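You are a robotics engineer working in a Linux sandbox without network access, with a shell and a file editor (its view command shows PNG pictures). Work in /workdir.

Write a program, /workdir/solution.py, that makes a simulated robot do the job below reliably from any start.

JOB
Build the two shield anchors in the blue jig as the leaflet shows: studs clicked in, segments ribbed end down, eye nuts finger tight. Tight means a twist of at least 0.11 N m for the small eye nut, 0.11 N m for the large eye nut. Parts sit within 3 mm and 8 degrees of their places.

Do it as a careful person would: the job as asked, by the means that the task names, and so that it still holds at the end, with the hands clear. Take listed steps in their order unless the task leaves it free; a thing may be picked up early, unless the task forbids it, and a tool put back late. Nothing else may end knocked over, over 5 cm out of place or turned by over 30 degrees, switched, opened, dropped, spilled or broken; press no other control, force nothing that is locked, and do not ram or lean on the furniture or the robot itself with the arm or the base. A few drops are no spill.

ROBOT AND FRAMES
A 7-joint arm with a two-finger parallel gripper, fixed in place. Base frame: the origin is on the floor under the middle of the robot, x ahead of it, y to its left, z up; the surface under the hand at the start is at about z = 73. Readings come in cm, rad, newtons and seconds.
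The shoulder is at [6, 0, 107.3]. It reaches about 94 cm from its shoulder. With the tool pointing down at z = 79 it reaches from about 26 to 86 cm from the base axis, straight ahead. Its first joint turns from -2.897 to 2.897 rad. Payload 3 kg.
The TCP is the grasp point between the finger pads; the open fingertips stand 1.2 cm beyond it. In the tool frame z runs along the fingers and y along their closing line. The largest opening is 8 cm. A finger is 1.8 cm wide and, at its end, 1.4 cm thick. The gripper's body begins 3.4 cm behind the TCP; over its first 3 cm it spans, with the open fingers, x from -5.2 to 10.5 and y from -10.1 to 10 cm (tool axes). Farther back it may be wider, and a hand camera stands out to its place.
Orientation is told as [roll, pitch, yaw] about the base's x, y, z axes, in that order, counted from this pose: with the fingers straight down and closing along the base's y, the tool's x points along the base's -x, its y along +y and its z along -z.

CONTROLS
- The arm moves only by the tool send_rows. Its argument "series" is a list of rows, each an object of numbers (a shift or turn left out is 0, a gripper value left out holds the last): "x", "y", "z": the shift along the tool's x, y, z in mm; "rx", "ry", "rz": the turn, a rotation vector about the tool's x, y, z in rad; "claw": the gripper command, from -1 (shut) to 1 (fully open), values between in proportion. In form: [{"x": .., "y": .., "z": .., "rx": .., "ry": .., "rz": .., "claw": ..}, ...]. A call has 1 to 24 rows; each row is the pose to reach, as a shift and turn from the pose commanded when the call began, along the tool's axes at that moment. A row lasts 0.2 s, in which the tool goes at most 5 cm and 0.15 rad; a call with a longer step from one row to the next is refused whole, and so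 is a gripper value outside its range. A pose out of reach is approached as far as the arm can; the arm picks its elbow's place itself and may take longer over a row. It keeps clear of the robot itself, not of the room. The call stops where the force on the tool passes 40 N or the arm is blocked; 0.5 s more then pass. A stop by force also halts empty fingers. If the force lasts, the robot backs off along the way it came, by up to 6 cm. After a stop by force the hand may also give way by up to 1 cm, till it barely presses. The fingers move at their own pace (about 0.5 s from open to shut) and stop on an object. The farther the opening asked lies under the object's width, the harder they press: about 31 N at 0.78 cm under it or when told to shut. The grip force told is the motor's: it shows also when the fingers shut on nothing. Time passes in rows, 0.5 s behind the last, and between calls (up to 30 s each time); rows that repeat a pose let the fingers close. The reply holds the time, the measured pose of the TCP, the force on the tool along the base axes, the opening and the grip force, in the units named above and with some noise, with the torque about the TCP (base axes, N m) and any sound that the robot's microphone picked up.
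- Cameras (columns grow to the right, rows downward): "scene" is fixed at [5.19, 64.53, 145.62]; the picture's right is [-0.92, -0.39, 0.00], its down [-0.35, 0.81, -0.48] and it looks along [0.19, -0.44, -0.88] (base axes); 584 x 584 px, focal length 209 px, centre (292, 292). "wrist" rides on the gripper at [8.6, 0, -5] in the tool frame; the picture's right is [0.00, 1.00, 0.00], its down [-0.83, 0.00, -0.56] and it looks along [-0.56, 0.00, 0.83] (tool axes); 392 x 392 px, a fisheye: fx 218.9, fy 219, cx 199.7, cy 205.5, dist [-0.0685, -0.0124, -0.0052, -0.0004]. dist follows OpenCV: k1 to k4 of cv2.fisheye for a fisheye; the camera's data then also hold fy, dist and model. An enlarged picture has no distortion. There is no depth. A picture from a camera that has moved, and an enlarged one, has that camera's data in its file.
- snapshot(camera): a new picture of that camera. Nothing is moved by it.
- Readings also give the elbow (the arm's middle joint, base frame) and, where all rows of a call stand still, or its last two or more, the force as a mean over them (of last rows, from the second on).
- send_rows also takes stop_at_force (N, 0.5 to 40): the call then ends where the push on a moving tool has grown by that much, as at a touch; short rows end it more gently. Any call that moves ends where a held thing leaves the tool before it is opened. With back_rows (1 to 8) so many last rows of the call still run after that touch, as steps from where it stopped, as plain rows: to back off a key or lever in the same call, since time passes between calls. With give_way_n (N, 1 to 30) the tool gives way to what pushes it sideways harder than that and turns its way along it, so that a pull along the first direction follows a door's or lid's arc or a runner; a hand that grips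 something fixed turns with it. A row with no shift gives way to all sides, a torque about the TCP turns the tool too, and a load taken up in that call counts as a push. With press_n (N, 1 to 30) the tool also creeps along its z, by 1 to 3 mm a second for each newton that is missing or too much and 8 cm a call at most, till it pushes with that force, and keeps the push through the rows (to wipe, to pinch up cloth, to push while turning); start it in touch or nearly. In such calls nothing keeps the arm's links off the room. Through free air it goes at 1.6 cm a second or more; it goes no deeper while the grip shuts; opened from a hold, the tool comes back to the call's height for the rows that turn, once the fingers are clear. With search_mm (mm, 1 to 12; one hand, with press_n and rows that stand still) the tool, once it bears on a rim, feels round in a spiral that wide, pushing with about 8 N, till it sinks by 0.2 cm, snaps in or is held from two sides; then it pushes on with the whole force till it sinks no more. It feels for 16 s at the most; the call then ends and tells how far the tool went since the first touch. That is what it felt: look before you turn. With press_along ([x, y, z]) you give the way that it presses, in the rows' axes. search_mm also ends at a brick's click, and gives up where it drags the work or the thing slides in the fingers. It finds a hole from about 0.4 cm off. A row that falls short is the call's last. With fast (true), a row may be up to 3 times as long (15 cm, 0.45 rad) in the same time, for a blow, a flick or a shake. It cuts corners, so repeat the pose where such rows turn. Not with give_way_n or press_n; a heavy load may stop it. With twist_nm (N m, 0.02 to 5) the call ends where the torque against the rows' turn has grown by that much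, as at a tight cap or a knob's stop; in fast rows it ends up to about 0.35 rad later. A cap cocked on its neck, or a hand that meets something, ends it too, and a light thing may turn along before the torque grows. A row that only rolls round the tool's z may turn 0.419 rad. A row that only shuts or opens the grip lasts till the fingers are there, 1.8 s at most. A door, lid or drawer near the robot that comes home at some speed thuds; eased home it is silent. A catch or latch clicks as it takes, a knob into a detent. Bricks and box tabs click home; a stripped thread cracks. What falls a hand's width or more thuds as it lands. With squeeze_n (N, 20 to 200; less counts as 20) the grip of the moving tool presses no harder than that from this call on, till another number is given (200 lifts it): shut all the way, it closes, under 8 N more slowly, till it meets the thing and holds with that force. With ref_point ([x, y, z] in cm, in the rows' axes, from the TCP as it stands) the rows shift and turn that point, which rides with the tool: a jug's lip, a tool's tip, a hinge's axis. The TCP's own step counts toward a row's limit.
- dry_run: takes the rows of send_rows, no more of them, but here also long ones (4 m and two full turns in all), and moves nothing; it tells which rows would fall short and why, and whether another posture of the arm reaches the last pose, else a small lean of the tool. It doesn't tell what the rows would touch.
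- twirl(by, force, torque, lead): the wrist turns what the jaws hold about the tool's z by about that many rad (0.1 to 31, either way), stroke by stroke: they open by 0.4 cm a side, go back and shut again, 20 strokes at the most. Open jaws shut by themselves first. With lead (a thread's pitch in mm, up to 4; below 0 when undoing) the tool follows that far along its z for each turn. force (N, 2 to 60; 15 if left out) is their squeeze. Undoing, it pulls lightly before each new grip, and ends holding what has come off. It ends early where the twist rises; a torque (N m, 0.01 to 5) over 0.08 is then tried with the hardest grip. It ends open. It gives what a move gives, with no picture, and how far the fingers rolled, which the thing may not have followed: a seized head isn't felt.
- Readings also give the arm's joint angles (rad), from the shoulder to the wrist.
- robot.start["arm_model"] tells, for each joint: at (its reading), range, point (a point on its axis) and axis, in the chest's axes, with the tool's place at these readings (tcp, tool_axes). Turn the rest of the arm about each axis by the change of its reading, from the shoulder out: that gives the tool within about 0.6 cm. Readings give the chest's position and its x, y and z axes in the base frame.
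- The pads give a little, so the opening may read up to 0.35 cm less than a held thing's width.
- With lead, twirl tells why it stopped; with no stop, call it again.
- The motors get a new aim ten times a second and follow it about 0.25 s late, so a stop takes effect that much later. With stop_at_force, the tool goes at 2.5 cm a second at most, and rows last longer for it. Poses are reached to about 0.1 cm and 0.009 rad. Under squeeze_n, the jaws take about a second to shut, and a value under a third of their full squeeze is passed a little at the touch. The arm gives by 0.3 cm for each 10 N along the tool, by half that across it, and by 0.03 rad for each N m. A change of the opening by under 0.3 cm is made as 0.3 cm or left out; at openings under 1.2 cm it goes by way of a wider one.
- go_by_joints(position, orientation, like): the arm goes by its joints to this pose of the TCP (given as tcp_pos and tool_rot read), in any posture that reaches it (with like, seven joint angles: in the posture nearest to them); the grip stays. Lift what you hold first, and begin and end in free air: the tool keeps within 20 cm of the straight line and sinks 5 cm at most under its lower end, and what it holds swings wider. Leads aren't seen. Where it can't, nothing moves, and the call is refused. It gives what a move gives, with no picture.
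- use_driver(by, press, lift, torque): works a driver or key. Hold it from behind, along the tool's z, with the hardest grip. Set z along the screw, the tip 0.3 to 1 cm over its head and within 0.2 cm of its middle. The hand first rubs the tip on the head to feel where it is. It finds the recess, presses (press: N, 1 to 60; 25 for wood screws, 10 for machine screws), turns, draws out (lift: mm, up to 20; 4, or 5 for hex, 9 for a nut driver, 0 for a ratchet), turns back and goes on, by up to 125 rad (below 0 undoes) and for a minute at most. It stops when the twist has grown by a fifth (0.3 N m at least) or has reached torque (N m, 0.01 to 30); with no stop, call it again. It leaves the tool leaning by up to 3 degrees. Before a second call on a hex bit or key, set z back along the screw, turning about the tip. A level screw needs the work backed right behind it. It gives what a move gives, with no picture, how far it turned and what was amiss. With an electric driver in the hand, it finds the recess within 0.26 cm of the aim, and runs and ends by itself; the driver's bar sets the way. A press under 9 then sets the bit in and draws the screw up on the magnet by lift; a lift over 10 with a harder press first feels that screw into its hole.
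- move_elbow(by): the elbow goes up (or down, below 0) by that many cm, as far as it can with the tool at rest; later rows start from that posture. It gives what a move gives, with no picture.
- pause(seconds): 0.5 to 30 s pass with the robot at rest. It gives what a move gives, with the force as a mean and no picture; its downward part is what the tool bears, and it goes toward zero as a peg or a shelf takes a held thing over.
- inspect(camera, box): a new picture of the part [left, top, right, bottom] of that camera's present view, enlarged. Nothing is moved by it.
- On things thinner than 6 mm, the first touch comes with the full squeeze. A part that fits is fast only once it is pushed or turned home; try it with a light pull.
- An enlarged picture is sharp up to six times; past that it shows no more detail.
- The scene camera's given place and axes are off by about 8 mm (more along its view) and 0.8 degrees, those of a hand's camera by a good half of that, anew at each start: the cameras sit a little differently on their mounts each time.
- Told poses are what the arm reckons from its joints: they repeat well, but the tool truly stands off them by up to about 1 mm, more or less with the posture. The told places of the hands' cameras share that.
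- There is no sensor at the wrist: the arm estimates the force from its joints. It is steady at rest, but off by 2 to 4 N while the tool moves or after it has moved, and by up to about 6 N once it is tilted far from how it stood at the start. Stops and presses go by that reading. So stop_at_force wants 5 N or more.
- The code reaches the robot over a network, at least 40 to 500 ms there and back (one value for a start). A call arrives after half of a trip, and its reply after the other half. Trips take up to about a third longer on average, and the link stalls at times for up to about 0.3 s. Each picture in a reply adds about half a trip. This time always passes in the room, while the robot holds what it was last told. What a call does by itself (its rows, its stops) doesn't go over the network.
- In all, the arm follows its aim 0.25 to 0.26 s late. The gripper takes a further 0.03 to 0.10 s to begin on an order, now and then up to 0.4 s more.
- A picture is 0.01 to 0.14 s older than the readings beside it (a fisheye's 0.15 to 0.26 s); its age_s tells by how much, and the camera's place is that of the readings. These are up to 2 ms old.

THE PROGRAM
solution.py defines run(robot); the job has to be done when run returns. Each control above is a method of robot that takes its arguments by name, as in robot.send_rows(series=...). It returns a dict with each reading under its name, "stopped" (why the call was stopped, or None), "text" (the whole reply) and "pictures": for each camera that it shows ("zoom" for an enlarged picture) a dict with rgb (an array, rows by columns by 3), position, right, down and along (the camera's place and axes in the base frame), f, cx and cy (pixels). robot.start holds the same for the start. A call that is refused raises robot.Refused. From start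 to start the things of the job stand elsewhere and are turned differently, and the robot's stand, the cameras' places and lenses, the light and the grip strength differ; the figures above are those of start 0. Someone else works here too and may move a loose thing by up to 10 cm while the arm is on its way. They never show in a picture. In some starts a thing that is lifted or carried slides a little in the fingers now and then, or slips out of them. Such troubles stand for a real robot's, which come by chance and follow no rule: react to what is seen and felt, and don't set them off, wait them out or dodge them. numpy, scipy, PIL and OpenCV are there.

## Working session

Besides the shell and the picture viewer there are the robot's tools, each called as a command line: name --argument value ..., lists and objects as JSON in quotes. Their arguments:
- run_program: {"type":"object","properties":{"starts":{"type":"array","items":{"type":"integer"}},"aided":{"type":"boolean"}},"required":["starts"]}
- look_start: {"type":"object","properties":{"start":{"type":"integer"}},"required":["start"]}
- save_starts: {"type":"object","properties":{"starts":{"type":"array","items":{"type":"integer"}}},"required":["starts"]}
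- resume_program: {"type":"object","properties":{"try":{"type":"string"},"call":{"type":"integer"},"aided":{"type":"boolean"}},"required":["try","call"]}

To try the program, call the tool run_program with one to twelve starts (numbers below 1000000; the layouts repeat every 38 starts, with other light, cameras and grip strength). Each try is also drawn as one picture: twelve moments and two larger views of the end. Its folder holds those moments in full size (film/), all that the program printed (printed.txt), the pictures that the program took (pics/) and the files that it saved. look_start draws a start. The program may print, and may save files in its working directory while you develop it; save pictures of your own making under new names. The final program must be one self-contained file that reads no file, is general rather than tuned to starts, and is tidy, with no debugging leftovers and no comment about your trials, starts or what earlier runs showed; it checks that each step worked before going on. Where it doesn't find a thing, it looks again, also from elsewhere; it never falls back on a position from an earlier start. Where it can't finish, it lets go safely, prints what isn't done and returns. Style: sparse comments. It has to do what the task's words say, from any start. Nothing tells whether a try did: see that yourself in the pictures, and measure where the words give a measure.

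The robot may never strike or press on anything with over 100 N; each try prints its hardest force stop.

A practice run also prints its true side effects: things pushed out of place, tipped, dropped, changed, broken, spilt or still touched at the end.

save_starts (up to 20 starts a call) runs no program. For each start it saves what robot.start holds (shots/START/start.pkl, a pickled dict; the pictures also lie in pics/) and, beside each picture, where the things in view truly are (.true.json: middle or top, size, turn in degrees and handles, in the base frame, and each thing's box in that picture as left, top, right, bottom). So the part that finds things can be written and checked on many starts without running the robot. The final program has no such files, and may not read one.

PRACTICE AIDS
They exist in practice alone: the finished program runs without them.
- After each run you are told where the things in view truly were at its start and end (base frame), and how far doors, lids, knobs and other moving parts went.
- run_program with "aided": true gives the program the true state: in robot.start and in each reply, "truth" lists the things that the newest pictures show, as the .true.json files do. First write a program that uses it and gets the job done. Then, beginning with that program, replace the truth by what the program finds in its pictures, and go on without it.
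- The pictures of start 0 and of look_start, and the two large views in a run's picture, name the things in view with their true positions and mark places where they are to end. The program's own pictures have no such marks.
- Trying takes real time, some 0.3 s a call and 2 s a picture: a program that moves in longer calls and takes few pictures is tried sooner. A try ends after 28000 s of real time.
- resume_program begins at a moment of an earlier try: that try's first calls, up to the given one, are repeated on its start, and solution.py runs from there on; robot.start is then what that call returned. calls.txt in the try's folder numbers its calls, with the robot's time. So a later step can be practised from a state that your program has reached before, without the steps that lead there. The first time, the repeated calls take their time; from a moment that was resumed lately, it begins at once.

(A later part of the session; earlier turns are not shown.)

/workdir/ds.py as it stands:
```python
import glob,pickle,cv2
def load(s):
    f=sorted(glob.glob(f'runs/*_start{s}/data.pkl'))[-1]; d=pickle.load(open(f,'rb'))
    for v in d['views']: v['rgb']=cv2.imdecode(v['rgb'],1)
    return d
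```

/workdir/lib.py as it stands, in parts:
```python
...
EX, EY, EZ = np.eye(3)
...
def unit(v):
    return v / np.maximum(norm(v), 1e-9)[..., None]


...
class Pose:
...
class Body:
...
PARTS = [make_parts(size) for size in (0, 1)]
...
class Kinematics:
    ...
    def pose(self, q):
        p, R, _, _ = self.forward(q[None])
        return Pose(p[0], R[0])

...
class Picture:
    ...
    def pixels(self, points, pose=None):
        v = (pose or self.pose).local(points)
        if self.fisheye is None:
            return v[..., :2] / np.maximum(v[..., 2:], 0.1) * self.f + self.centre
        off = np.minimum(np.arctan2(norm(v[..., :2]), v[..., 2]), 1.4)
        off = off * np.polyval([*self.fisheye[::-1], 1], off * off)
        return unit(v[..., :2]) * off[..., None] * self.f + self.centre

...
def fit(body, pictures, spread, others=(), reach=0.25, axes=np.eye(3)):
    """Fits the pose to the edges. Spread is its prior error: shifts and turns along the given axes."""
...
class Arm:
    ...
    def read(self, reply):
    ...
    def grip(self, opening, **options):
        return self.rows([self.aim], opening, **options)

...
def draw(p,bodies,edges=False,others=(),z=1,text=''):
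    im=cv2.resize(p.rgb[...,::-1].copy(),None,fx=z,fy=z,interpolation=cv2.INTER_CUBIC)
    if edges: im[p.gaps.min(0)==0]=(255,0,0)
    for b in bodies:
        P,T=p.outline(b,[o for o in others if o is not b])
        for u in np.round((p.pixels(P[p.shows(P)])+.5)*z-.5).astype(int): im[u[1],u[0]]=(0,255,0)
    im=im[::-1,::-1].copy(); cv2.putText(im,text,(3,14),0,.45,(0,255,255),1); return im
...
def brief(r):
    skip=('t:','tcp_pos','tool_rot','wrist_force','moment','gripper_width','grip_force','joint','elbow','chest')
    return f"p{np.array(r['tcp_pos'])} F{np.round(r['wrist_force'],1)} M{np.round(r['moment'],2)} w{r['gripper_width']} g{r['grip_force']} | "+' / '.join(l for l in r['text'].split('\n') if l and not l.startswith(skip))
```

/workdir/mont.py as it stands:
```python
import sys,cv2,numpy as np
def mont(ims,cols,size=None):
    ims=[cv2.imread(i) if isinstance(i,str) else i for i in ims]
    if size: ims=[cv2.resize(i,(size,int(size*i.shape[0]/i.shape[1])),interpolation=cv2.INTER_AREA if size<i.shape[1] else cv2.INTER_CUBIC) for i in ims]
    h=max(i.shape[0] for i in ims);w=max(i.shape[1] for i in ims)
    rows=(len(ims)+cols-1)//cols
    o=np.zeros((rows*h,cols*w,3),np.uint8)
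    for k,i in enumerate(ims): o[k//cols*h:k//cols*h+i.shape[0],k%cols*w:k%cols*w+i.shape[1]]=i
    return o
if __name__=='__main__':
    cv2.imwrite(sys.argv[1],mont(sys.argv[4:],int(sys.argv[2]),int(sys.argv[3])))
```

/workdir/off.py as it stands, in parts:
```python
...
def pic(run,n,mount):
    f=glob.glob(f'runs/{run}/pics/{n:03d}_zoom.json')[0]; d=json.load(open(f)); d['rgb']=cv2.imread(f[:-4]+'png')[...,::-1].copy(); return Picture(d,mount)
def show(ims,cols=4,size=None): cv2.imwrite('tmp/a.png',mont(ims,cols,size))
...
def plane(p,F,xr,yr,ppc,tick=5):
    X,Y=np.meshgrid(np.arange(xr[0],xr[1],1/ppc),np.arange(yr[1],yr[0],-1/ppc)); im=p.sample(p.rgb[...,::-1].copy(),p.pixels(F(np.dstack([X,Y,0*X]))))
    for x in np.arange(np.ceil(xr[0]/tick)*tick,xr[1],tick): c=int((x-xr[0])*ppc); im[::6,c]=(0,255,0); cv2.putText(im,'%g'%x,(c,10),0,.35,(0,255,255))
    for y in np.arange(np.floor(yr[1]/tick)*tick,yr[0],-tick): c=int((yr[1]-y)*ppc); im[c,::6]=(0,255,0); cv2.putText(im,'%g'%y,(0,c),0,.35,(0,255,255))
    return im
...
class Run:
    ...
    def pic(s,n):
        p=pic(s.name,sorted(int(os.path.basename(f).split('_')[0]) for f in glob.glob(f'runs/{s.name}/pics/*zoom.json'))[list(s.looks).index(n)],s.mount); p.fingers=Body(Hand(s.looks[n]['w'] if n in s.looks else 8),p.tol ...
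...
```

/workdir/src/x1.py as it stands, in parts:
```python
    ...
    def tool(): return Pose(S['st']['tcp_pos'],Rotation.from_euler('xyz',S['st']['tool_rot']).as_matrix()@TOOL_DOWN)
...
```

View /workdir/tmp/a.png

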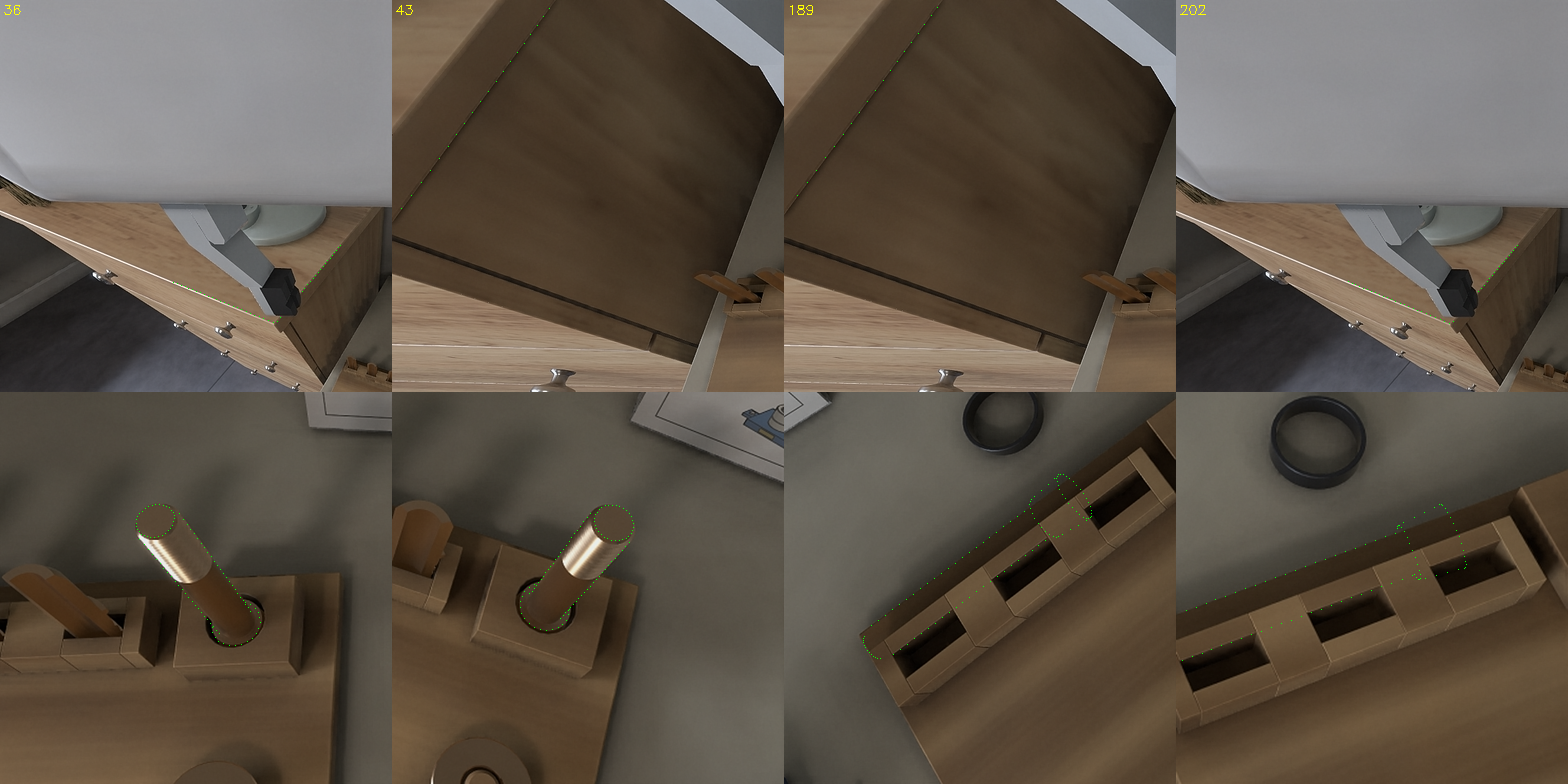

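```bash
cd /workdir && python - <<'E'
from off import *
r=Run('023_start4',1); r0=Run('023_start4'); ims=[]
for z in (0,1):
    S=PARTS[z]['stud']; ns=[n for n,l in r.looks.items() if abs(l['r']-S.reach-.6)<.001]; n=ns[1]; p=r.pic(n)
    b=fit(Body(S,Pose(r.looks[n]['c']-S.middle)),[p],(.1,.1,.1,.02,.02,.1)); e=unit((p.pose.p-b.pose.p)*[1,1,0]); u=np.cross(EZ,e)
    ims.append(draw(p,[b],z=2)[:,200:584]); print(b.score)
    ims.append(plane(p,Pose(b.pose.p,np.array([u,EZ,e]).T),(-2,2),(-2.5,9),68,.5))
show(ims,4)
E
cp solution.py tmp/full.py; cat lib.py > solution.py; cat >> solution.py <<'E'
def run(robot):
    a=Arm.__new__(Arm); a.robot=robot; a.sounds=[]; a.read(robot.start); a.aim=a.tool
    def tr(tag):
        T=robot.snapshot(camera='wrist')['truth']; print(tag,brief(a.reply)[:150],[(t['name'],t['centre'],t['tilt'],t['foot_top_z']) for t in T if t['name'] in('small eye nut','small cone stud')])
    tr('now'); print(a.tool.R.round(2))
    p=Picture(robot.snapshot(camera='scene')['pictures']['scene']); u=p.pixels(a.tool.p); robot.inspect(camera='scene',box=[u[0]-45,u[1]-45,u[0]+45,u[1]+45])
    robot.inspect(camera='wrist',box=[110,10,290,190])
    a.grip(5); tr('open'); a.read(robot.pause(seconds=2)); tr('later')
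E
```

```text
0.5804311573994623
0.6582965333183715
```

View /workdir/tmp/a.png

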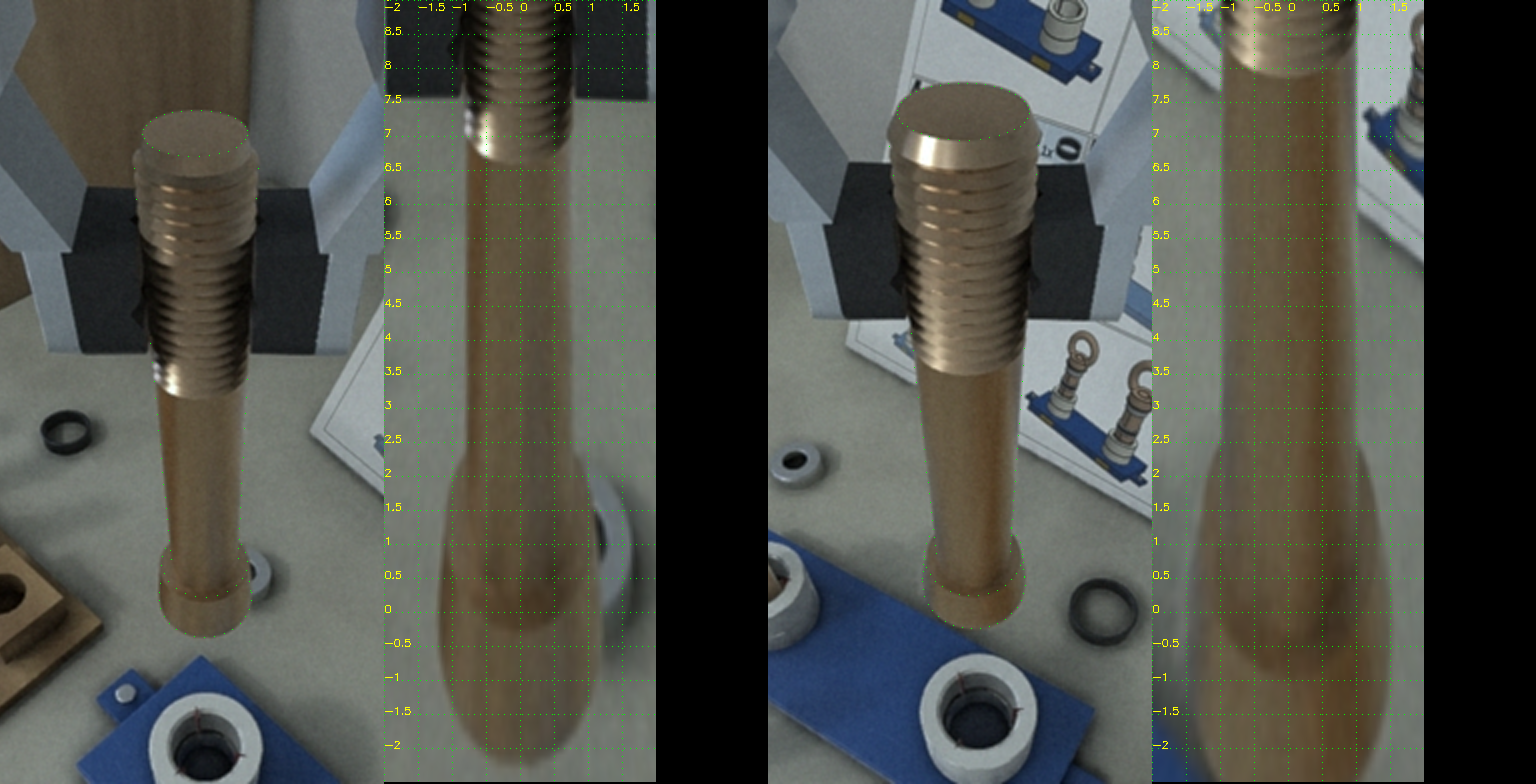

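resume_program --try "023_start16" --call 611 --aided true

```text
start 16: the program ran to its end; ended at 667 s after 8 calls; force stops 0; side effects: none; picture: runs/024_start16/film.png
truly, at the start (base frame, cm): small shield segment middle [30.2, 72.9, 77.6], turned -46.0 degrees; small shield segment middle [33.7, 69.3, 77.6], turned -46.0 degrees; small shield segment middle [37.2, 65.7, 77.6], turned -46.0 degrees; small spring band middle [11.9, 51.9, 73.5], turned 161.0 degrees; small shield ferrule middle [41.4, 51.0, 74.0], turned -76.0 degrees; small shield washer middle [35.3, 56.1, 74.8], turned -46.0 degrees; large shield segment middle [63.2, 41.1, 77.3], turned 43.0 degrees; large shield segment middle [79.7, 34.6, 77.3], turned -53.0 degrees; large shield segment middle [72.4, 4.9, 77.3], turned 128.0 degrees; large spring band middle [60.5, 13.2, 74.4], turned 28.0 degrees; large shield ferrule middle [47.9, 32.1, 73.6], turned 156.0 degrees; large shield washer middle [71.8, 13.1, 74.8], turned -45.0 degrees; small cone stud middle [41.4, 61.4, 79.3], turned -46.0 degrees; small eye nut middle [39.9, 39.6, 74.2], turned 95.0 degrees; large cone stud middle [77.8, 18.4, 80.1], turned -45.0 degrees; large eye nut middle [81.6, 25.2, 74.5], turned 120.0 degrees
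truly, at the end (base frame, cm): small shield washer middle [45.3, 45.3, 83.8], turned -59.0 degrees; large shield segment middle [53.2, 36.4, 80.3], turned 74.0 degrees; large shield segment middle [55.3, 36.9, 80.3], turned -45.0 degrees; large spring band middle [54.4, 36.1, 80.2], turned 42.0 degrees; large shield ferrule middle [54.5, 36.1, 84.2], turned 171.0 degrees; large shield washer middle [54.5, 36.1, 85.0], turned -30.0 degrees; small cone stud middle [45.3, 45.3, 79.8], turned -59.0 degrees; small eye nut middle [45.3, 45.3, 87.6], turned 30.0 degrees; large cone stud middle [54.4, 36.1, 80.6], turned -29.0 degrees; large eye nut middle [81.6, 25.2, 74.5], turned 120.0 degrees; small shield parts board middle [30.4, 61.1, 74.3], turned -46.0 degrees; shield anchor leaflet middle [66.4, 64.2, 86.3], turned -54.0 degrees; large shield parts board middle [66.8, 18.0, 74.3], turned -45.0 degrees
now p[45.13 45.51 85.04] F[2.6 1.5 3.6] M[ 0.19  0.17 -0.41] w3.46 g26.1 | stopped in row 1: the force on the tool changed by as much as was asked; the co [('small cone stud', [45.3, 45.3, 79.8], 0, [74.4, 85.2]), ('small eye nut', [45.3, 45.3, 88.4], 1, [85.3, 91.4])]
[[ 0.11 -0.89  0.44]
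 [-0.2  -0.46 -0.87]
 [ 0.97  0.01 -0.23]]
open p[45.12 45.51 85.03] F[2.9 1.5 2.4] M[ 0.17  0.15 -0.42] w4.97 g0.0 | mean force: [3.0, 1.52, 2.73] [('small cone stud', [45.3, 45.3, 79.8], 0, [74.4, 85.2]), ('small eye nut', [45.3, 45.3, 87.6], 0, [84.6, 90.6])]
later p[45.12 45.51 85.03] F[3.  1.4 2.3] M[ 0.16  0.15 -0.42] w4.97 g0.0 | mean force: [3.05, 1.48, 2.43] [('small cone stud', [45.3, 45.3, 79.8], 0, [74.4, 85.2]), ('small eye nut', [45.3, 45.3, 87.6], 0, [84.6, 90.6])]
```

```bash
cd /workdir && python mont.py tmp/a.png 4 392 runs/023_start4/d/08{66,72,76,83}*; grep -A8 "pick small eye" runs/023_start16/log.txt | grep -E "pick|held" | cut -c1-120 | sed -n 1,12p
```

```text
[148] pick small eye nut [-6.3 -7.9  1.2] cost 1.3 open 5.5 low 0 lean 1
[162]   held w3.46 0.68 (wide 0.68) [ 0.48 -0.01 -0.01] [-1. -1. -0.] err[ 0.01 -0.07 -0.01] tilt 106/106
[164]   held w3.46 0.64 (wide 0.64) [-0.01 -0.    0.01] [-0.  0.  0.] err[ 0.    0.03 -0.02] tilt 106/106
[166]   held w3.46 0.62 (wide 0.62) [-0.02 -0.    0.01] [-0.  0. -0.] err[0.03 0.03 0.05] tilt 106/106
[589] pick small eye nut [-13.  -17.    1.2] cost 2.1 open 5.5 low 0 lean 31
[602]   held w3.46 0.71 (wide 0.71) [ 0.31  0.   -0.08] [ 2. -1. -1.] err[ 0.02  0.1  -0.04] tilt 107/107
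[607]   held w3.46 0.71 (wide 0.72) [0.01 0.   0.  ] [ 1. -1.  1.] err[ 0.04 -0.04 -0.1 ] tilt 1/0
[609]   held w3.46 0.72 (wide 0.71) [-0. -0.  0.] [ 0. -0. -0.] err[ 0.07 -0.09 -0.12] tilt 0/1
[624] pick small eye nut [ -9.  -16.    1.2] cost 1.7 open 5.5 low 0 lean 31
[637]   held w3.48 0.70 (wide 0.70) [ 0.42 -0.02 -0.14] [ 1. -2. -0.] err[-0.04 -0.06  0.02] tilt 108/108
[641]   held w3.48 0.70 (wide 0.73) [0.03 0.   0.05] [-0. -2.  1.] err[ 0.06 -0.04 -0.06] tilt 2/2
[643]   held w3.48 0.73 (wide 0.73) [-0.02  0.    0.03] [-0. -0.  0.] err[ 0.06 -0.04 -0.05] tilt 0/0
```

View /workdir/tmp/a.png

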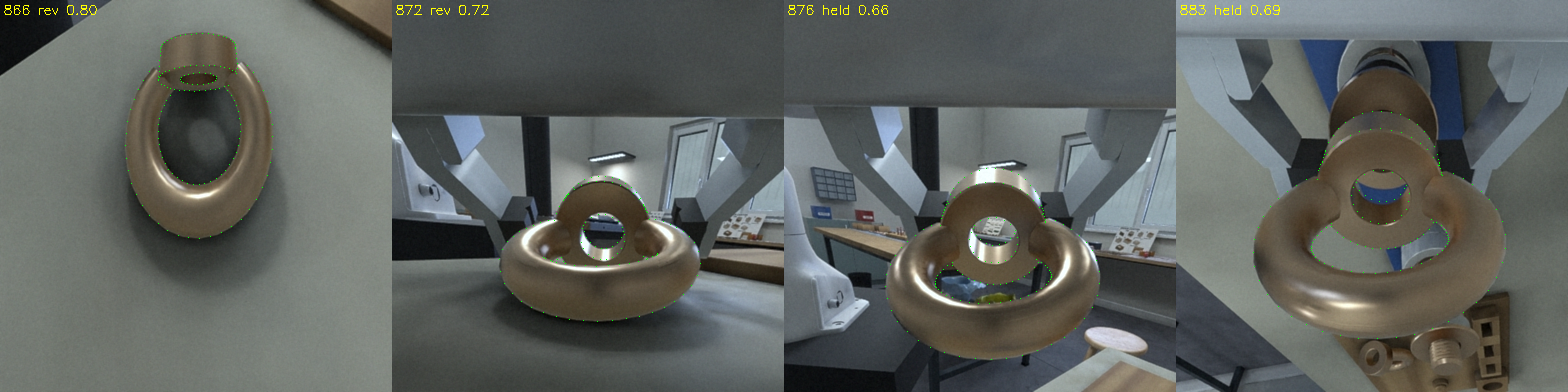

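```bash
cd /workdir && ls && wc -l src/* && cat mk.sh
```

```text
__pycache__
build.sh
ds.py
ed.py
last.sh
lib.py
m1.py
m2.py
m3.py
m4.py
m5.py
meas.py
mk.sh
mont.py
off.py
pics
runs
s2.py
shots
show.py
solution.py
src
start0
survey.py
t1.py
t2.py
t3.py
t4.py
t5.py
t6.py
t7.py
t8.py
tmp
   281 src/a_geom.py
   126 src/b_models.py
    80 src/c_kin.py
   277 src/d_vision.py
    81 src/e_arm.py
   193 src/f_find.py
   195 src/g_plan.py
    91 src/h_bench.py
   146 src/i_scout.py
   363 src/j_job.py
    76 src/x1.py
    81 src/x2.py
    46 src/xdev.py
    49 src/xlib.py
    68 src/y.py
  2153 total
cat src/[a-w]_*.py src/xdev.py > lib.py; cat lib.py src/y.py > solution.py; python -m py_compile solution.py
```

```bash
cd /workdir && cat src/a_geom.py src/b_models.py src/c_kin.py
```

```text
"""Builds two shield anchors in the blue jig. Lengths are in cm, angles in rad."""
import collections
import contextlib
import functools
import itertools

import cv2
import numpy as np
from scipy import ndimage
from scipy.optimize import least_squares
from scipy.spatial.transform import Rotation

DEG = np.pi / 180
EX, EY, EZ = np.eye(3)


# ---------------------------------------------------------------- poses

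def rot(vector):
    return cv2.Rodrigues(np.asarray(vector, float))[0]


def rotvec(matrix):
    return Rotation.from_matrix(matrix).as_rotvec()


def norm(v):
    return np.linalg.norm(v, axis=-1)


def unit(v):
    return v / np.maximum(norm(v), 1e-9)[..., None]


def heading(angle):
    return np.stack([np.cos(angle), np.sin(angle), np.zeros_like(angle)], -1)


def wrap(angle):
    return (angle + np.pi) % (2 * np.pi) - np.pi


def angle_between(a, b):
    return np.arccos(np.clip(unit(a) @ unit(b), -1, 1))


def turn_onto(a, b):
    axis = np.cross(a, b)
    if norm(axis) < 1e-6:
        axis = np.cross(a, EX if abs(a[0]) < 0.9 else EY)
    return rot(unit(axis) * angle_between(a, b))


class Pose:
    def __init__(self, p=(0, 0, 0), R=None):
        self.p = np.array(p, float)
        self.R = np.eye(3) if R is None else R

    def __matmul__(self, other):
        return Pose(self.p + self.R @ other.p, self.R @ other.R)

    def __call__(self, points):
        return np.asarray(points) @ self.R.T + self.p

    def local(self, points):
        return (np.asarray(points) - self.p) @ self.R

    def inv(self):
        return Pose(-self.R.T @ self.p, self.R.T)

    def shifted(self, by):
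        return Pose(self.p + by, self.R)

    def turned(self, R, about=None):
        about = self.p if about is None else about
        return Pose(about + R @ (self.p - about), R @ self.R)

    def toward(self, other, part):
        return Pose(self.p + part * (other.p - self.p),
                    self.R @ rot(part * rotvec(self.R.T @ other.R)))

    @property
    def z(self):
        return self.R[:, 2]


def near(a, b, shift, turn):
    return norm(a.p - b.p) < shift and norm(rotvec(a.R @ b.R.T)) < turn


def spins(count):
    return [Pose(R=rot(2 * np.pi * k / count * EZ)) for k in range(count)]


# ---------------------------------------------------------------- solids
# Each solid gives its signed distance and its edges (points, tangents) as seen from an eye.

def line_samples(a, b, step):
    a, b = np.asarray(a, float), np.asarray(b, float)
    n = max(1, int(round(norm(b - a) / step)))
    return a + np.outer((np.arange(n) + 0.5) / n, b - a), np.tile(unit(b - a), (n, 1))


def join(pieces):
    return tuple(np.concatenate(column) for column in zip(*pieces))


class Lathe:
    """An anticlockwise (radius, height, crease) profile swept about z by +-half from +x."""
    CELL = 0.02

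    def __init__(self, profile, half=np.pi, at=(0, 0, 0), step=0.25):
        self.profile = np.array(profile, float)
        self.half, self.at, self.step = half, np.array(at, float), step
        corners = self.profile[:, :2]
        self.sides = list(zip(corners, np.roll(corners, -1, 0)))
        pieces = []
        for r, z, crease in self.profile:
            if crease:
                n = int(max(5, 2 * half * r / step * crease))
                a = ((np.arange(n) + 0.5) / n * 2 - 1) * half
                pieces.append((r * heading(a) + z * EZ, heading(a + np.pi / 2)))
        if half < np.pi:
            for a, b in self.sides:
                if norm(b - a) > 0.25:
                    pieces += [self.meridian(a, b, s * half) for s in (-1, 1)]
        self.creases = join(pieces)
        self.low = corners[:, 1].min() - 1
        size = (corners.max(0) - [0, self.low] + 1) / self.CELL
        mask = np.zeros((int(size[1]), int(size[0])), np.uint8)
        cv2.fillPoly(mask, [np.round((corners - [0, self.low]) / self.CELL).astype(np.int32)], 1)
        edt = ndimage.distance_transform_edt
        self.field = ((edt(1 - mask) - np.maximum(edt(mask) - 1, 0)) * self.CELL).astype('f4')

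    def meridian(self, a, b, angle):
        u = heading(angle)
        step = self.step * (1.5 if norm(b - a) > 1.5 else 0.8)
        return line_samples(a[0] * u + a[1] * EZ, b[0] * u + b[1] * EZ, step)

    def edges(self, eye):
        eye = eye - self.at
        pieces = [self.creases]
        rho, phi = np.hypot(*eye[:2]) + 1e-6, np.arctan2(eye[1], eye[0])
        for a, b in self.sides:
            if b[1] - a[1] > 0.25:
                c = (a[0] + (b[0] - a[0]) / (b[1] - a[1]) * (eye[2] - a[1])) / rho
                if abs(c) < 1:
                    angles = wrap(phi + np.arccos(c) * np.array([-1, 1]))
                    pieces += [self.meridian(a, b, x) for x in angles if abs(x) <= self.half]
        points, tangents = join(pieces)
        return points + self.at, tangents

    def distance(self, points):
        x, y, z = (points[..., k] - self.at[k] for k in range(3))
        r = np.sqrt(x * x + y * y)
        rows, cols = self.field.shape
        i = np.clip((z - self.low) / self.CELL + 0.5, 0, rows - 1).astype(int)
        j = np.minimum(r / self.CELL + 0.5, cols - 1).astype(int)
        d = self.field[i, j]
        if self.half < np.pi:
            d = np.maximum(d, np.abs(y) * np.cos(self.half) - x * np.sin(self.half))
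        return d

    def surface(self, step):
        points = []
        for a, b in self.sides:
            for r, z in np.linspace(a, b, int(norm(b - a) / step) + 1, endpoint=False):
                angles = np.linspace(-self.half, self.half, int(2 * self.half * r / step) + 2)
                points.append(r * heading(angles) + z * EZ + self.at)
        return np.concatenate(points)


class Hoop:
    """A torus in the xz plane that reaches +-half from its top."""

    def __init__(self, radius, tube, height, half):
        self.radius, self.tube, self.height, self.half = radius, tube, height, half

    def spine(self, step):
        a = np.linspace(-self.half, self.half, int(2 * self.half * self.radius / step) + 2)
        out = np.stack([np.sin(a), 0 * a, np.cos(a)], -1)
        return self.radius * out + self.height * EZ, out

    def edges(self, eye):
        centres, out = self.spine(0.3)
        along = np.cross(EY, out)
        v = eye - centres
        v -= along * np.sum(v * along, -1, keepdims=True)
        a = np.minimum(self.tube / norm(v), 1)[:, None]
        side = np.sqrt(1 - a * a) * np.cross(along, unit(v))
        normals = np.concatenate([a * unit(v) + side, a * unit(v) - side])
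        points = np.tile(centres, (2, 1)) + self.tube * normals
        return points, unit(np.cross(normals, eye - points))

    def distance(self, points):
        x, y, z = points[..., 0], points[..., 1], points[..., 2] - self.height
        d = np.sqrt((np.sqrt(x * x + z * z) - self.radius) ** 2 + y * y) - self.tube
        return np.maximum(d, np.abs(x) * np.cos(self.half) - z * np.sin(self.half))

    def surface(self, step):
        centres, out = self.spine(step)
        return np.concatenate([centres + self.tube * (np.cos(a) * out + np.sin(a) * EY)
                               for a in np.arange(8) * np.pi / 4])


class Box:
    def __init__(self, low, high, step=0.6):
        self.low, self.high, self.step = np.array(low, float), np.array(high, float), step
        self.corners = np.where(list(np.ndindex(2, 2, 2)), self.high, self.low)

    def creases(self):
        return join([line_samples(self.corners[k], self.corners[k + bit], self.step)
                     for k in range(8) for bit in (1, 2, 4) if not k & bit])

    def edges(self, eye):
        return self.creases

    def distance(self, points):
        d = np.maximum(self.low - points, points - self.high)
        return np.maximum(np.maximum(d[..., 0], d[..., 1]), d[..., 2])

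    def surface(self, step):
        axes = [np.linspace(a, b, int((b - a) / step) + 2) for a, b in zip(self.low, self.high)]
        faces = [np.meshgrid(*axes[:k], axes[k][[0, -1]], *axes[k + 1:]) for k in range(3)]
        return np.concatenate([np.stack(pair, -1).reshape(-1, 3) for pair in faces])


class Shape:
    def __init__(self, kind, solids, **dims):
        self.kind, self.solids = kind, solids
        self.__dict__.update(dims)
        self.points = np.concatenate([s.surface(0.25) for s in solids])
        self.middle = (self.points.min(0) + self.points.max(0)) / 2
        self.reach = norm(self.points - self.middle).max()

    def distance(self, points):
        return np.minimum.reduce([s.distance(points) for s in self.solids])

    def hides(self, points, eye, margin=-0.012):
        """Which points are hidden from the eye by this shape (all in its own frame)."""
        rays = unit(eye - points)
        nearest = np.sum((self.middle - points) * rays, -1)
        chord = (self.reach + 0.5) ** 2 - norm(self.middle - points) ** 2 + nearest ** 2
        half = np.sqrt(np.maximum(chord, 0))
        first = np.maximum(nearest - half, 0.05)
        last = np.minimum(nearest + half, norm(eye - points))
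        hit = np.flatnonzero(last > first)
        steps = np.linspace(0, 1, 40) ** np.where(first[hit] > 0.05, 1, 2)[:, None]
        t = first[hit, None] + steps * (last - first)[hit, None]
        hidden = np.zeros(len(points), bool)
        if len(hit):
            hidden[hit] = self.distance(points[hit, None] + t[..., None] * rays[hit, None]).min(1) < margin
        return hidden

    def edges(self, eye):
        points, tangents = join([s.edges(eye) for s in self.solids])
        seen = ~self.hides(points, eye)
        return points[seen], tangents[seen]


class Body:
    def __init__(self, shape, pose, score=0.0):
        self.shape, self.pose, self.score = shape, pose, score

    @property
    def middle(self):
        return self.pose(self.shape.middle)

    @property
    def points(self):
        return self.pose(self.shape.points)

    def turned(self, vector, about=None):
        return Body(self.shape, self.pose.turned(rot(vector), self.middle if about is None else about))

    def distance(self, points):
        return self.shape.distance(self.pose.local(points))

    def hides(self, points, eye, margin):
        return self.shape.hides(self.pose.local(points), self.pose.local(eye), margin)


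# ---------------------------------------------------------------- the things of the job

TABLE_Z = 73.0
BENCH_X, BENCH_Y = (-44, 58), (-25, 34)
CUP_X = (-6.5, 6.5)
CUP_TOP = 4.9
PLATE_TOP = 1.3
BOARD_TOP = 0.9
RACK_TOP = 2.7
SLOTS_X = (1.5, -3.5, -8.5)
SEGMENT_HALF = 54 * DEG
SIZES = ("small", "large")
ROUND = ("stud", "band", "ferrule", "washer")


def make_parts(size):
    r = (0.8, 1.0)[size]
    tall, long = (10.8, 12.3)[size], (7.4, 8.6)[size]
    inner, outer = r + 0.04, 1.5 * r + 0.22

    def part(kind, finish, solids, **dims):
        return Shape(kind, solids, size=size, finish=finish, name=f"{SIZES[size]} {kind}", **dims)

    def ring(kind, finish, hole, rim, height, bevel):
        profile = [(hole, bevel, 1), (rim, bevel, 1), (rim, height - bevel, 1), (hole, height - bevel, 1)]
        if kind == "ferrule":
            profile[:1] = [(hole, height - 0.3, 1), (rim - 0.14, height - 0.3, 0), (rim - 0.14, bevel, 1)]
        return part(kind, finish, [Lathe(profile)], rim=rim, height=height)

    stud = Lathe([(0, 0, 0), (1.5 * r, 0, 1), (1.5 * r - 0.17, 1.6, 1), (r, 1.6, 0), (r, tall - 0.2, 0), (r - 0.15, tall, 2), (0, tall, 0)])
    ribs = [(outer, z, 0.5) for z in (0.95, 1.57, 2.19)]
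    segment = Lathe([(inner + 0.2, 0, 1), (outer, 0, 1), *ribs, (outer, 3.25, 0), (outer + 0.16, 3.45, 0),
                     (outer + 0.16, 3.65, 1), (outer, 3.65, 0), (outer, long - 0.62, 0.6),
                     (outer - 0.22, long, 1.5), (inner, long, 1.5), (inner, 0.8, 0)], SEGMENT_HALF)
    collar = Lathe([(r, 0.04, 1), (2.2 * r, 0.04, 1), (2.2 * r, 1.6 * r - 0.04, 1), (r, 1.6 * r - 0.04, 1)])
    parts = [part("stud", "bronze", [stud], rim=r, height=tall),
             part("segment", "bronze", [segment], rim=outer, height=long, inner=inner),
             ring("band", "black", outer + 0.05, outer + 0.21, 1.0, 0.03),
             ring("ferrule", "steel", r + 0.055, outer + 0.19, 1.2, 0.01),
             ring("washer", "bronze", r + 0.05, outer + 0.58, 0.3, 0.04),
             part("eye nut", "bronze", [collar, Hoop(2.9 * r, 0.8 * r, 3.56 * r, 2.3)], rim=2.2 * r,
                  height=7.26 * r, unit=r, pitch=r / 4)]
    return {p.kind: p for p in parts}


def make_jig():
    solids = [Box((-11, -4, 0), (11, 4, PLATE_TOP))]
    for x, r in zip(CUP_X, (2.3, 2.6)):
        solids.append(Lathe([(r - 0.86, PLATE_TOP, 0), (r, PLATE_TOP, 1), (r, CUP_TOP, 1), (r - 0.7, CUP_TOP, 1),
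                             (r - 0.86, CUP_TOP - 0.14, 1)], at=(x, 0, 0), step=0.35))
    return Shape("jig", solids)


def make_board(size):
    block, rack = (2.2, 2.5)[size], (1.3, 1.4)[size]
    ends = (1.9, 2.25)[size]
    return Shape("board", [Box((-11.5, -11, 0), (11.5, 11, BOARD_TOP)),
                           Box((-8.5 - ends, 8 - rack, BOARD_TOP), (1.5 + ends, 8 + rack, RACK_TOP)),
                           Box((7.5 - block, 8 - block, BOARD_TOP), (7.5 + block, 8 + block, RACK_TOP))])


class Drawing(Shape):
    """A shape that is recognised by the given lines alone."""

    def __init__(self, kind, solids, lines, step):
        super().__init__(kind, solids)
        self.lines = join([line_samples(a, b, step) for a, b in lines])

    def edges(self, eye):
        return self.lines


def finger_edges(opening):
    lines = [((0.88, 0.96, -0.45), (0.88, 0.96, 0.85)), ((0.8, 0.84, -0.53), (-0.8, 0.84, -0.53)),
             ((-0.88, 0.1, -0.53), (-0.88, 0.75, -0.53)), ((0.88, 0.1, 1.01), (0.88, 0.85, 1.01)),
             ((0.88, 0.88, -0.6), (0.88, 1.6, -1.7))] + opening / 2 * EY
    return Drawing("fingers", [Box((-1, -1, -1), (1, 1, 1))], [*lines, *lines * (1, -1, 1)], 0.07)


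def make_leaflet():
    """It is drawn lying in its xy plane, with the middle of its lower edge at the origin."""
    lines = [((x, 0.8, 0), (x, 27, 0)) for x in (-21, -20.2, -6.73, 6.73, 20.2, 21)]
    lines += [((-20.2, y, 0), (20.2, y, 0)) for y in (0, 0.8, 9.55, 18.3, 27.05, 30.1)]
    return Drawing("leaflet", [Box((-21, 0, -0.3), (21, 30.1, 0))], lines, 1.5)


def make_chest():
    """The chest of drawers beside the table, from the near corner of its top."""
    lines = [((0, 0, 0), (-25, 0, 0)), ((0, 0, 0), (0, 25, 0))]
    return Drawing("chest", [Box((-30, 0, -20), (0, 42, 0)), Box((-30, 8, 0), (-4, 42, 40))], lines, 1.0)


class Hand(Shape):
    """The fingers at an opening, and the gripper's body, as boxes in the tool frame."""
    BODY = [Box((-2.1, -10.3, -6.5), (2.1, 10.3, -3.4)), Box((-3.0, -10.3, -12.3), (3.0, 10.3, -6.0)),
            Box((-5.3, -1.7, -8.2), (0, 1.7, -4.1)), Box((6.8, -1.8, -8.4), (10.7, 1.8, -4.3)),
            Box((0, -1, -9.8), (8, 1, -6.5)), Box((-4.5, -8.8, -15.6), (4.5, 4.5, -10.3))]
    FINGER = [((-0.9, 0, -0.6), (0.9, 1.45, 1.2)), ((-1.0, 0.8, -1.4), (1.0, 2.15, -0.55)),
              ((-1.05, 1.3, -3.4), (1.05, 2.65, -1.4))]

    def __init__(self, opening):
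        ends = [(np.array(box) + opening / 2 * EY) * (1, side, 1) for box in self.FINGER for side in (1, -1)]
        self.kind, self.solids = "hand", [Box(x.min(0), x.max(0)) for x in ends]
        self.middle, self.reach = np.array([0, 0, -1.0]), opening / 2 + 3.6

    def points(self):
        return np.concatenate([box.surface(0.4 if k < 2 else 0.8) for k, box in enumerate(self.solids)])


PARTS = [make_parts(size) for size in (0, 1)]
BOARDS = [make_board(size) for size in (0, 1)]
JIG = make_jig()
LEAFLET = make_leaflet()
CHEST = make_chest()


def seats(frame, shape):
    """The poses in which a part sits in its place in the jig."""
    top = 3.0 + PARTS[shape.size]["segment"].height
    height = {"stud": 1.4, "segment": 3.0, "band": 6.65, "ferrule": top - 1.0, "washer": top + 0.2,
              "eye nut": top + 0.5}[shape.kind]
    seat = frame @ Pose((CUP_X[shape.size], 0, height), rot(90 * DEG * EZ))
    return [seat @ turn for turn in spins(3 if shape.kind == "segment" else 24)]


# ---------------------------------------------------------------- arm kinematics

TOOL_DOWN = np.diag([-1.0, 1.0, -1.0])


def tool_axes(yaw, lean=0.0):
    """Fingers down, then leant by lean to point along the heading yaw; the camera trails."""
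    return rot(yaw * EZ) @ rot(-lean * EY) @ TOOL_DOWN


class Kinematics:
    STRETCHED = 0.62

    def __init__(self, start):
        model = start["arm_model"]
        chest = Pose(start["chest position"], np.array(start["chest axes"]).T)
        self.at = np.array(model["at"])
        self.points = chest(model["point"])
        self.axes = unit(np.array(model["axis"]) @ chest.R.T)
        self.tool = chest @ Pose(model["tcp"], rot(rotvec(np.array(model["tool_axes"]).T)))
        self.low, self.high = (np.array(model["range"]) + [0.1, -0.1]).T
        self.low[3] = self.STRETCHED
        self.shoulder = self.points[0]
        self.cross = np.array([np.cross(np.eye(3), a) for a in self.axes])

    def bearing(self, point):
        return np.arctan2(point[1] - self.shoulder[1], point[0] - self.shoulder[0])

    def radius(self, point):
        return norm(point[..., :2] - self.shoulder[:2])

    def forward(self, q):
        """Tool points, tool axes, joint points and joint axes for rows of joint angles."""
        d = (q - self.at)[..., None, None]
        turns = np.eye(3) + np.sin(d) * self.cross + (1 - np.cos(d)) * (self.cross @ self.cross)
        R, p = np.tile(np.eye(3), (len(q), 1, 1)), np.tile(self.shoulder, (len(q), 1))
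        points, axes = [], []
        for k, link in enumerate(np.diff([*self.points, self.tool.p], axis=0)):
            points.append(p)
            axes.append(R @ self.axes[k])
            R = R @ turns[:, k]
            p = p + R @ link
        return p, R @ self.tool.R, np.stack(points, 1), np.stack(axes, 1)

    def pose(self, q):
        p, R, _, _ = self.forward(q[None])
        return Pose(p[0], R[0])

    def solve(self, poses, seeds, relax=0.0, rounds=14):
        """Joint angles near the seeds that reach the poses, and which of them do."""
        goal_p, goal_R = np.array([x.p for x in poses]), np.array([x.R for x in poses])
        q = np.array(seeds, float)
        for k in range(rounds + 1):
            p, R, points, axes = self.forward(q)
            error = np.c_[(goal_p - p) / 30, rotvec(goal_R @ R.transpose(0, 2, 1))]
            if k == rounds or (not relax and norm(error).max() < 1e-3):
                return q, norm(error) < 3e-3
            Jt = np.concatenate([np.cross(axes, p[:, None] - points) / 30, axes], -1)
            J = Jt.transpose(0, 2, 1)
            drift = -q * [0, 0, 1, 0, 0.1, 0, 0] * relax * (k < rounds - 6)
            rest = error[..., None] - J @ drift[..., None]
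            step = drift + (Jt @ np.linalg.solve(J @ Jt + 2e-3 * np.eye(6), rest))[..., 0]
            step *= np.minimum(1, 0.6 / (np.abs(step).max(1, keepdims=True) + 1e-9))
            q = np.clip(q + step, self.low, self.high)

    def strain(self, q):
        room = np.minimum(q - self.low, self.high - q)
        return (q ** 2 @ [0, 0, 0.6, 0, 0.06, 0, 0] + 0.02 * (q[..., 6] + 0.8) ** 2
                + 4 * np.sum(np.maximum(0.3 - room, 0) ** 2, -1))

    def postures(self, poses):
        """The easiest elbow-up posture for each pose and its strain (inf if out of reach)."""
        wrists = [(0, 1.0, 0.6), (0, 1.0, -2.2), (1.7, 0.8, -2.0), (-1.7, 0.8, 0.9), (1.7, 0.8, 0.9),
                  (-1.7, 0.8, -2.0)]
        seeds = [(self.bearing(x.p), 0.5, 0, 1.8, *w) for x in poses for w in wrists]
        q, ok = self.solve([x for x in poses for _ in wrists], seeds, 0.4, 22)
        strain = np.where(ok & (np.abs(q[:, 2]) < 0.9), self.strain(q), np.inf).reshape(len(poses), -1)
        return q.reshape(len(poses), -1, 7)[np.arange(len(poses)), strain.argmin(1)], strain.min(1)
```

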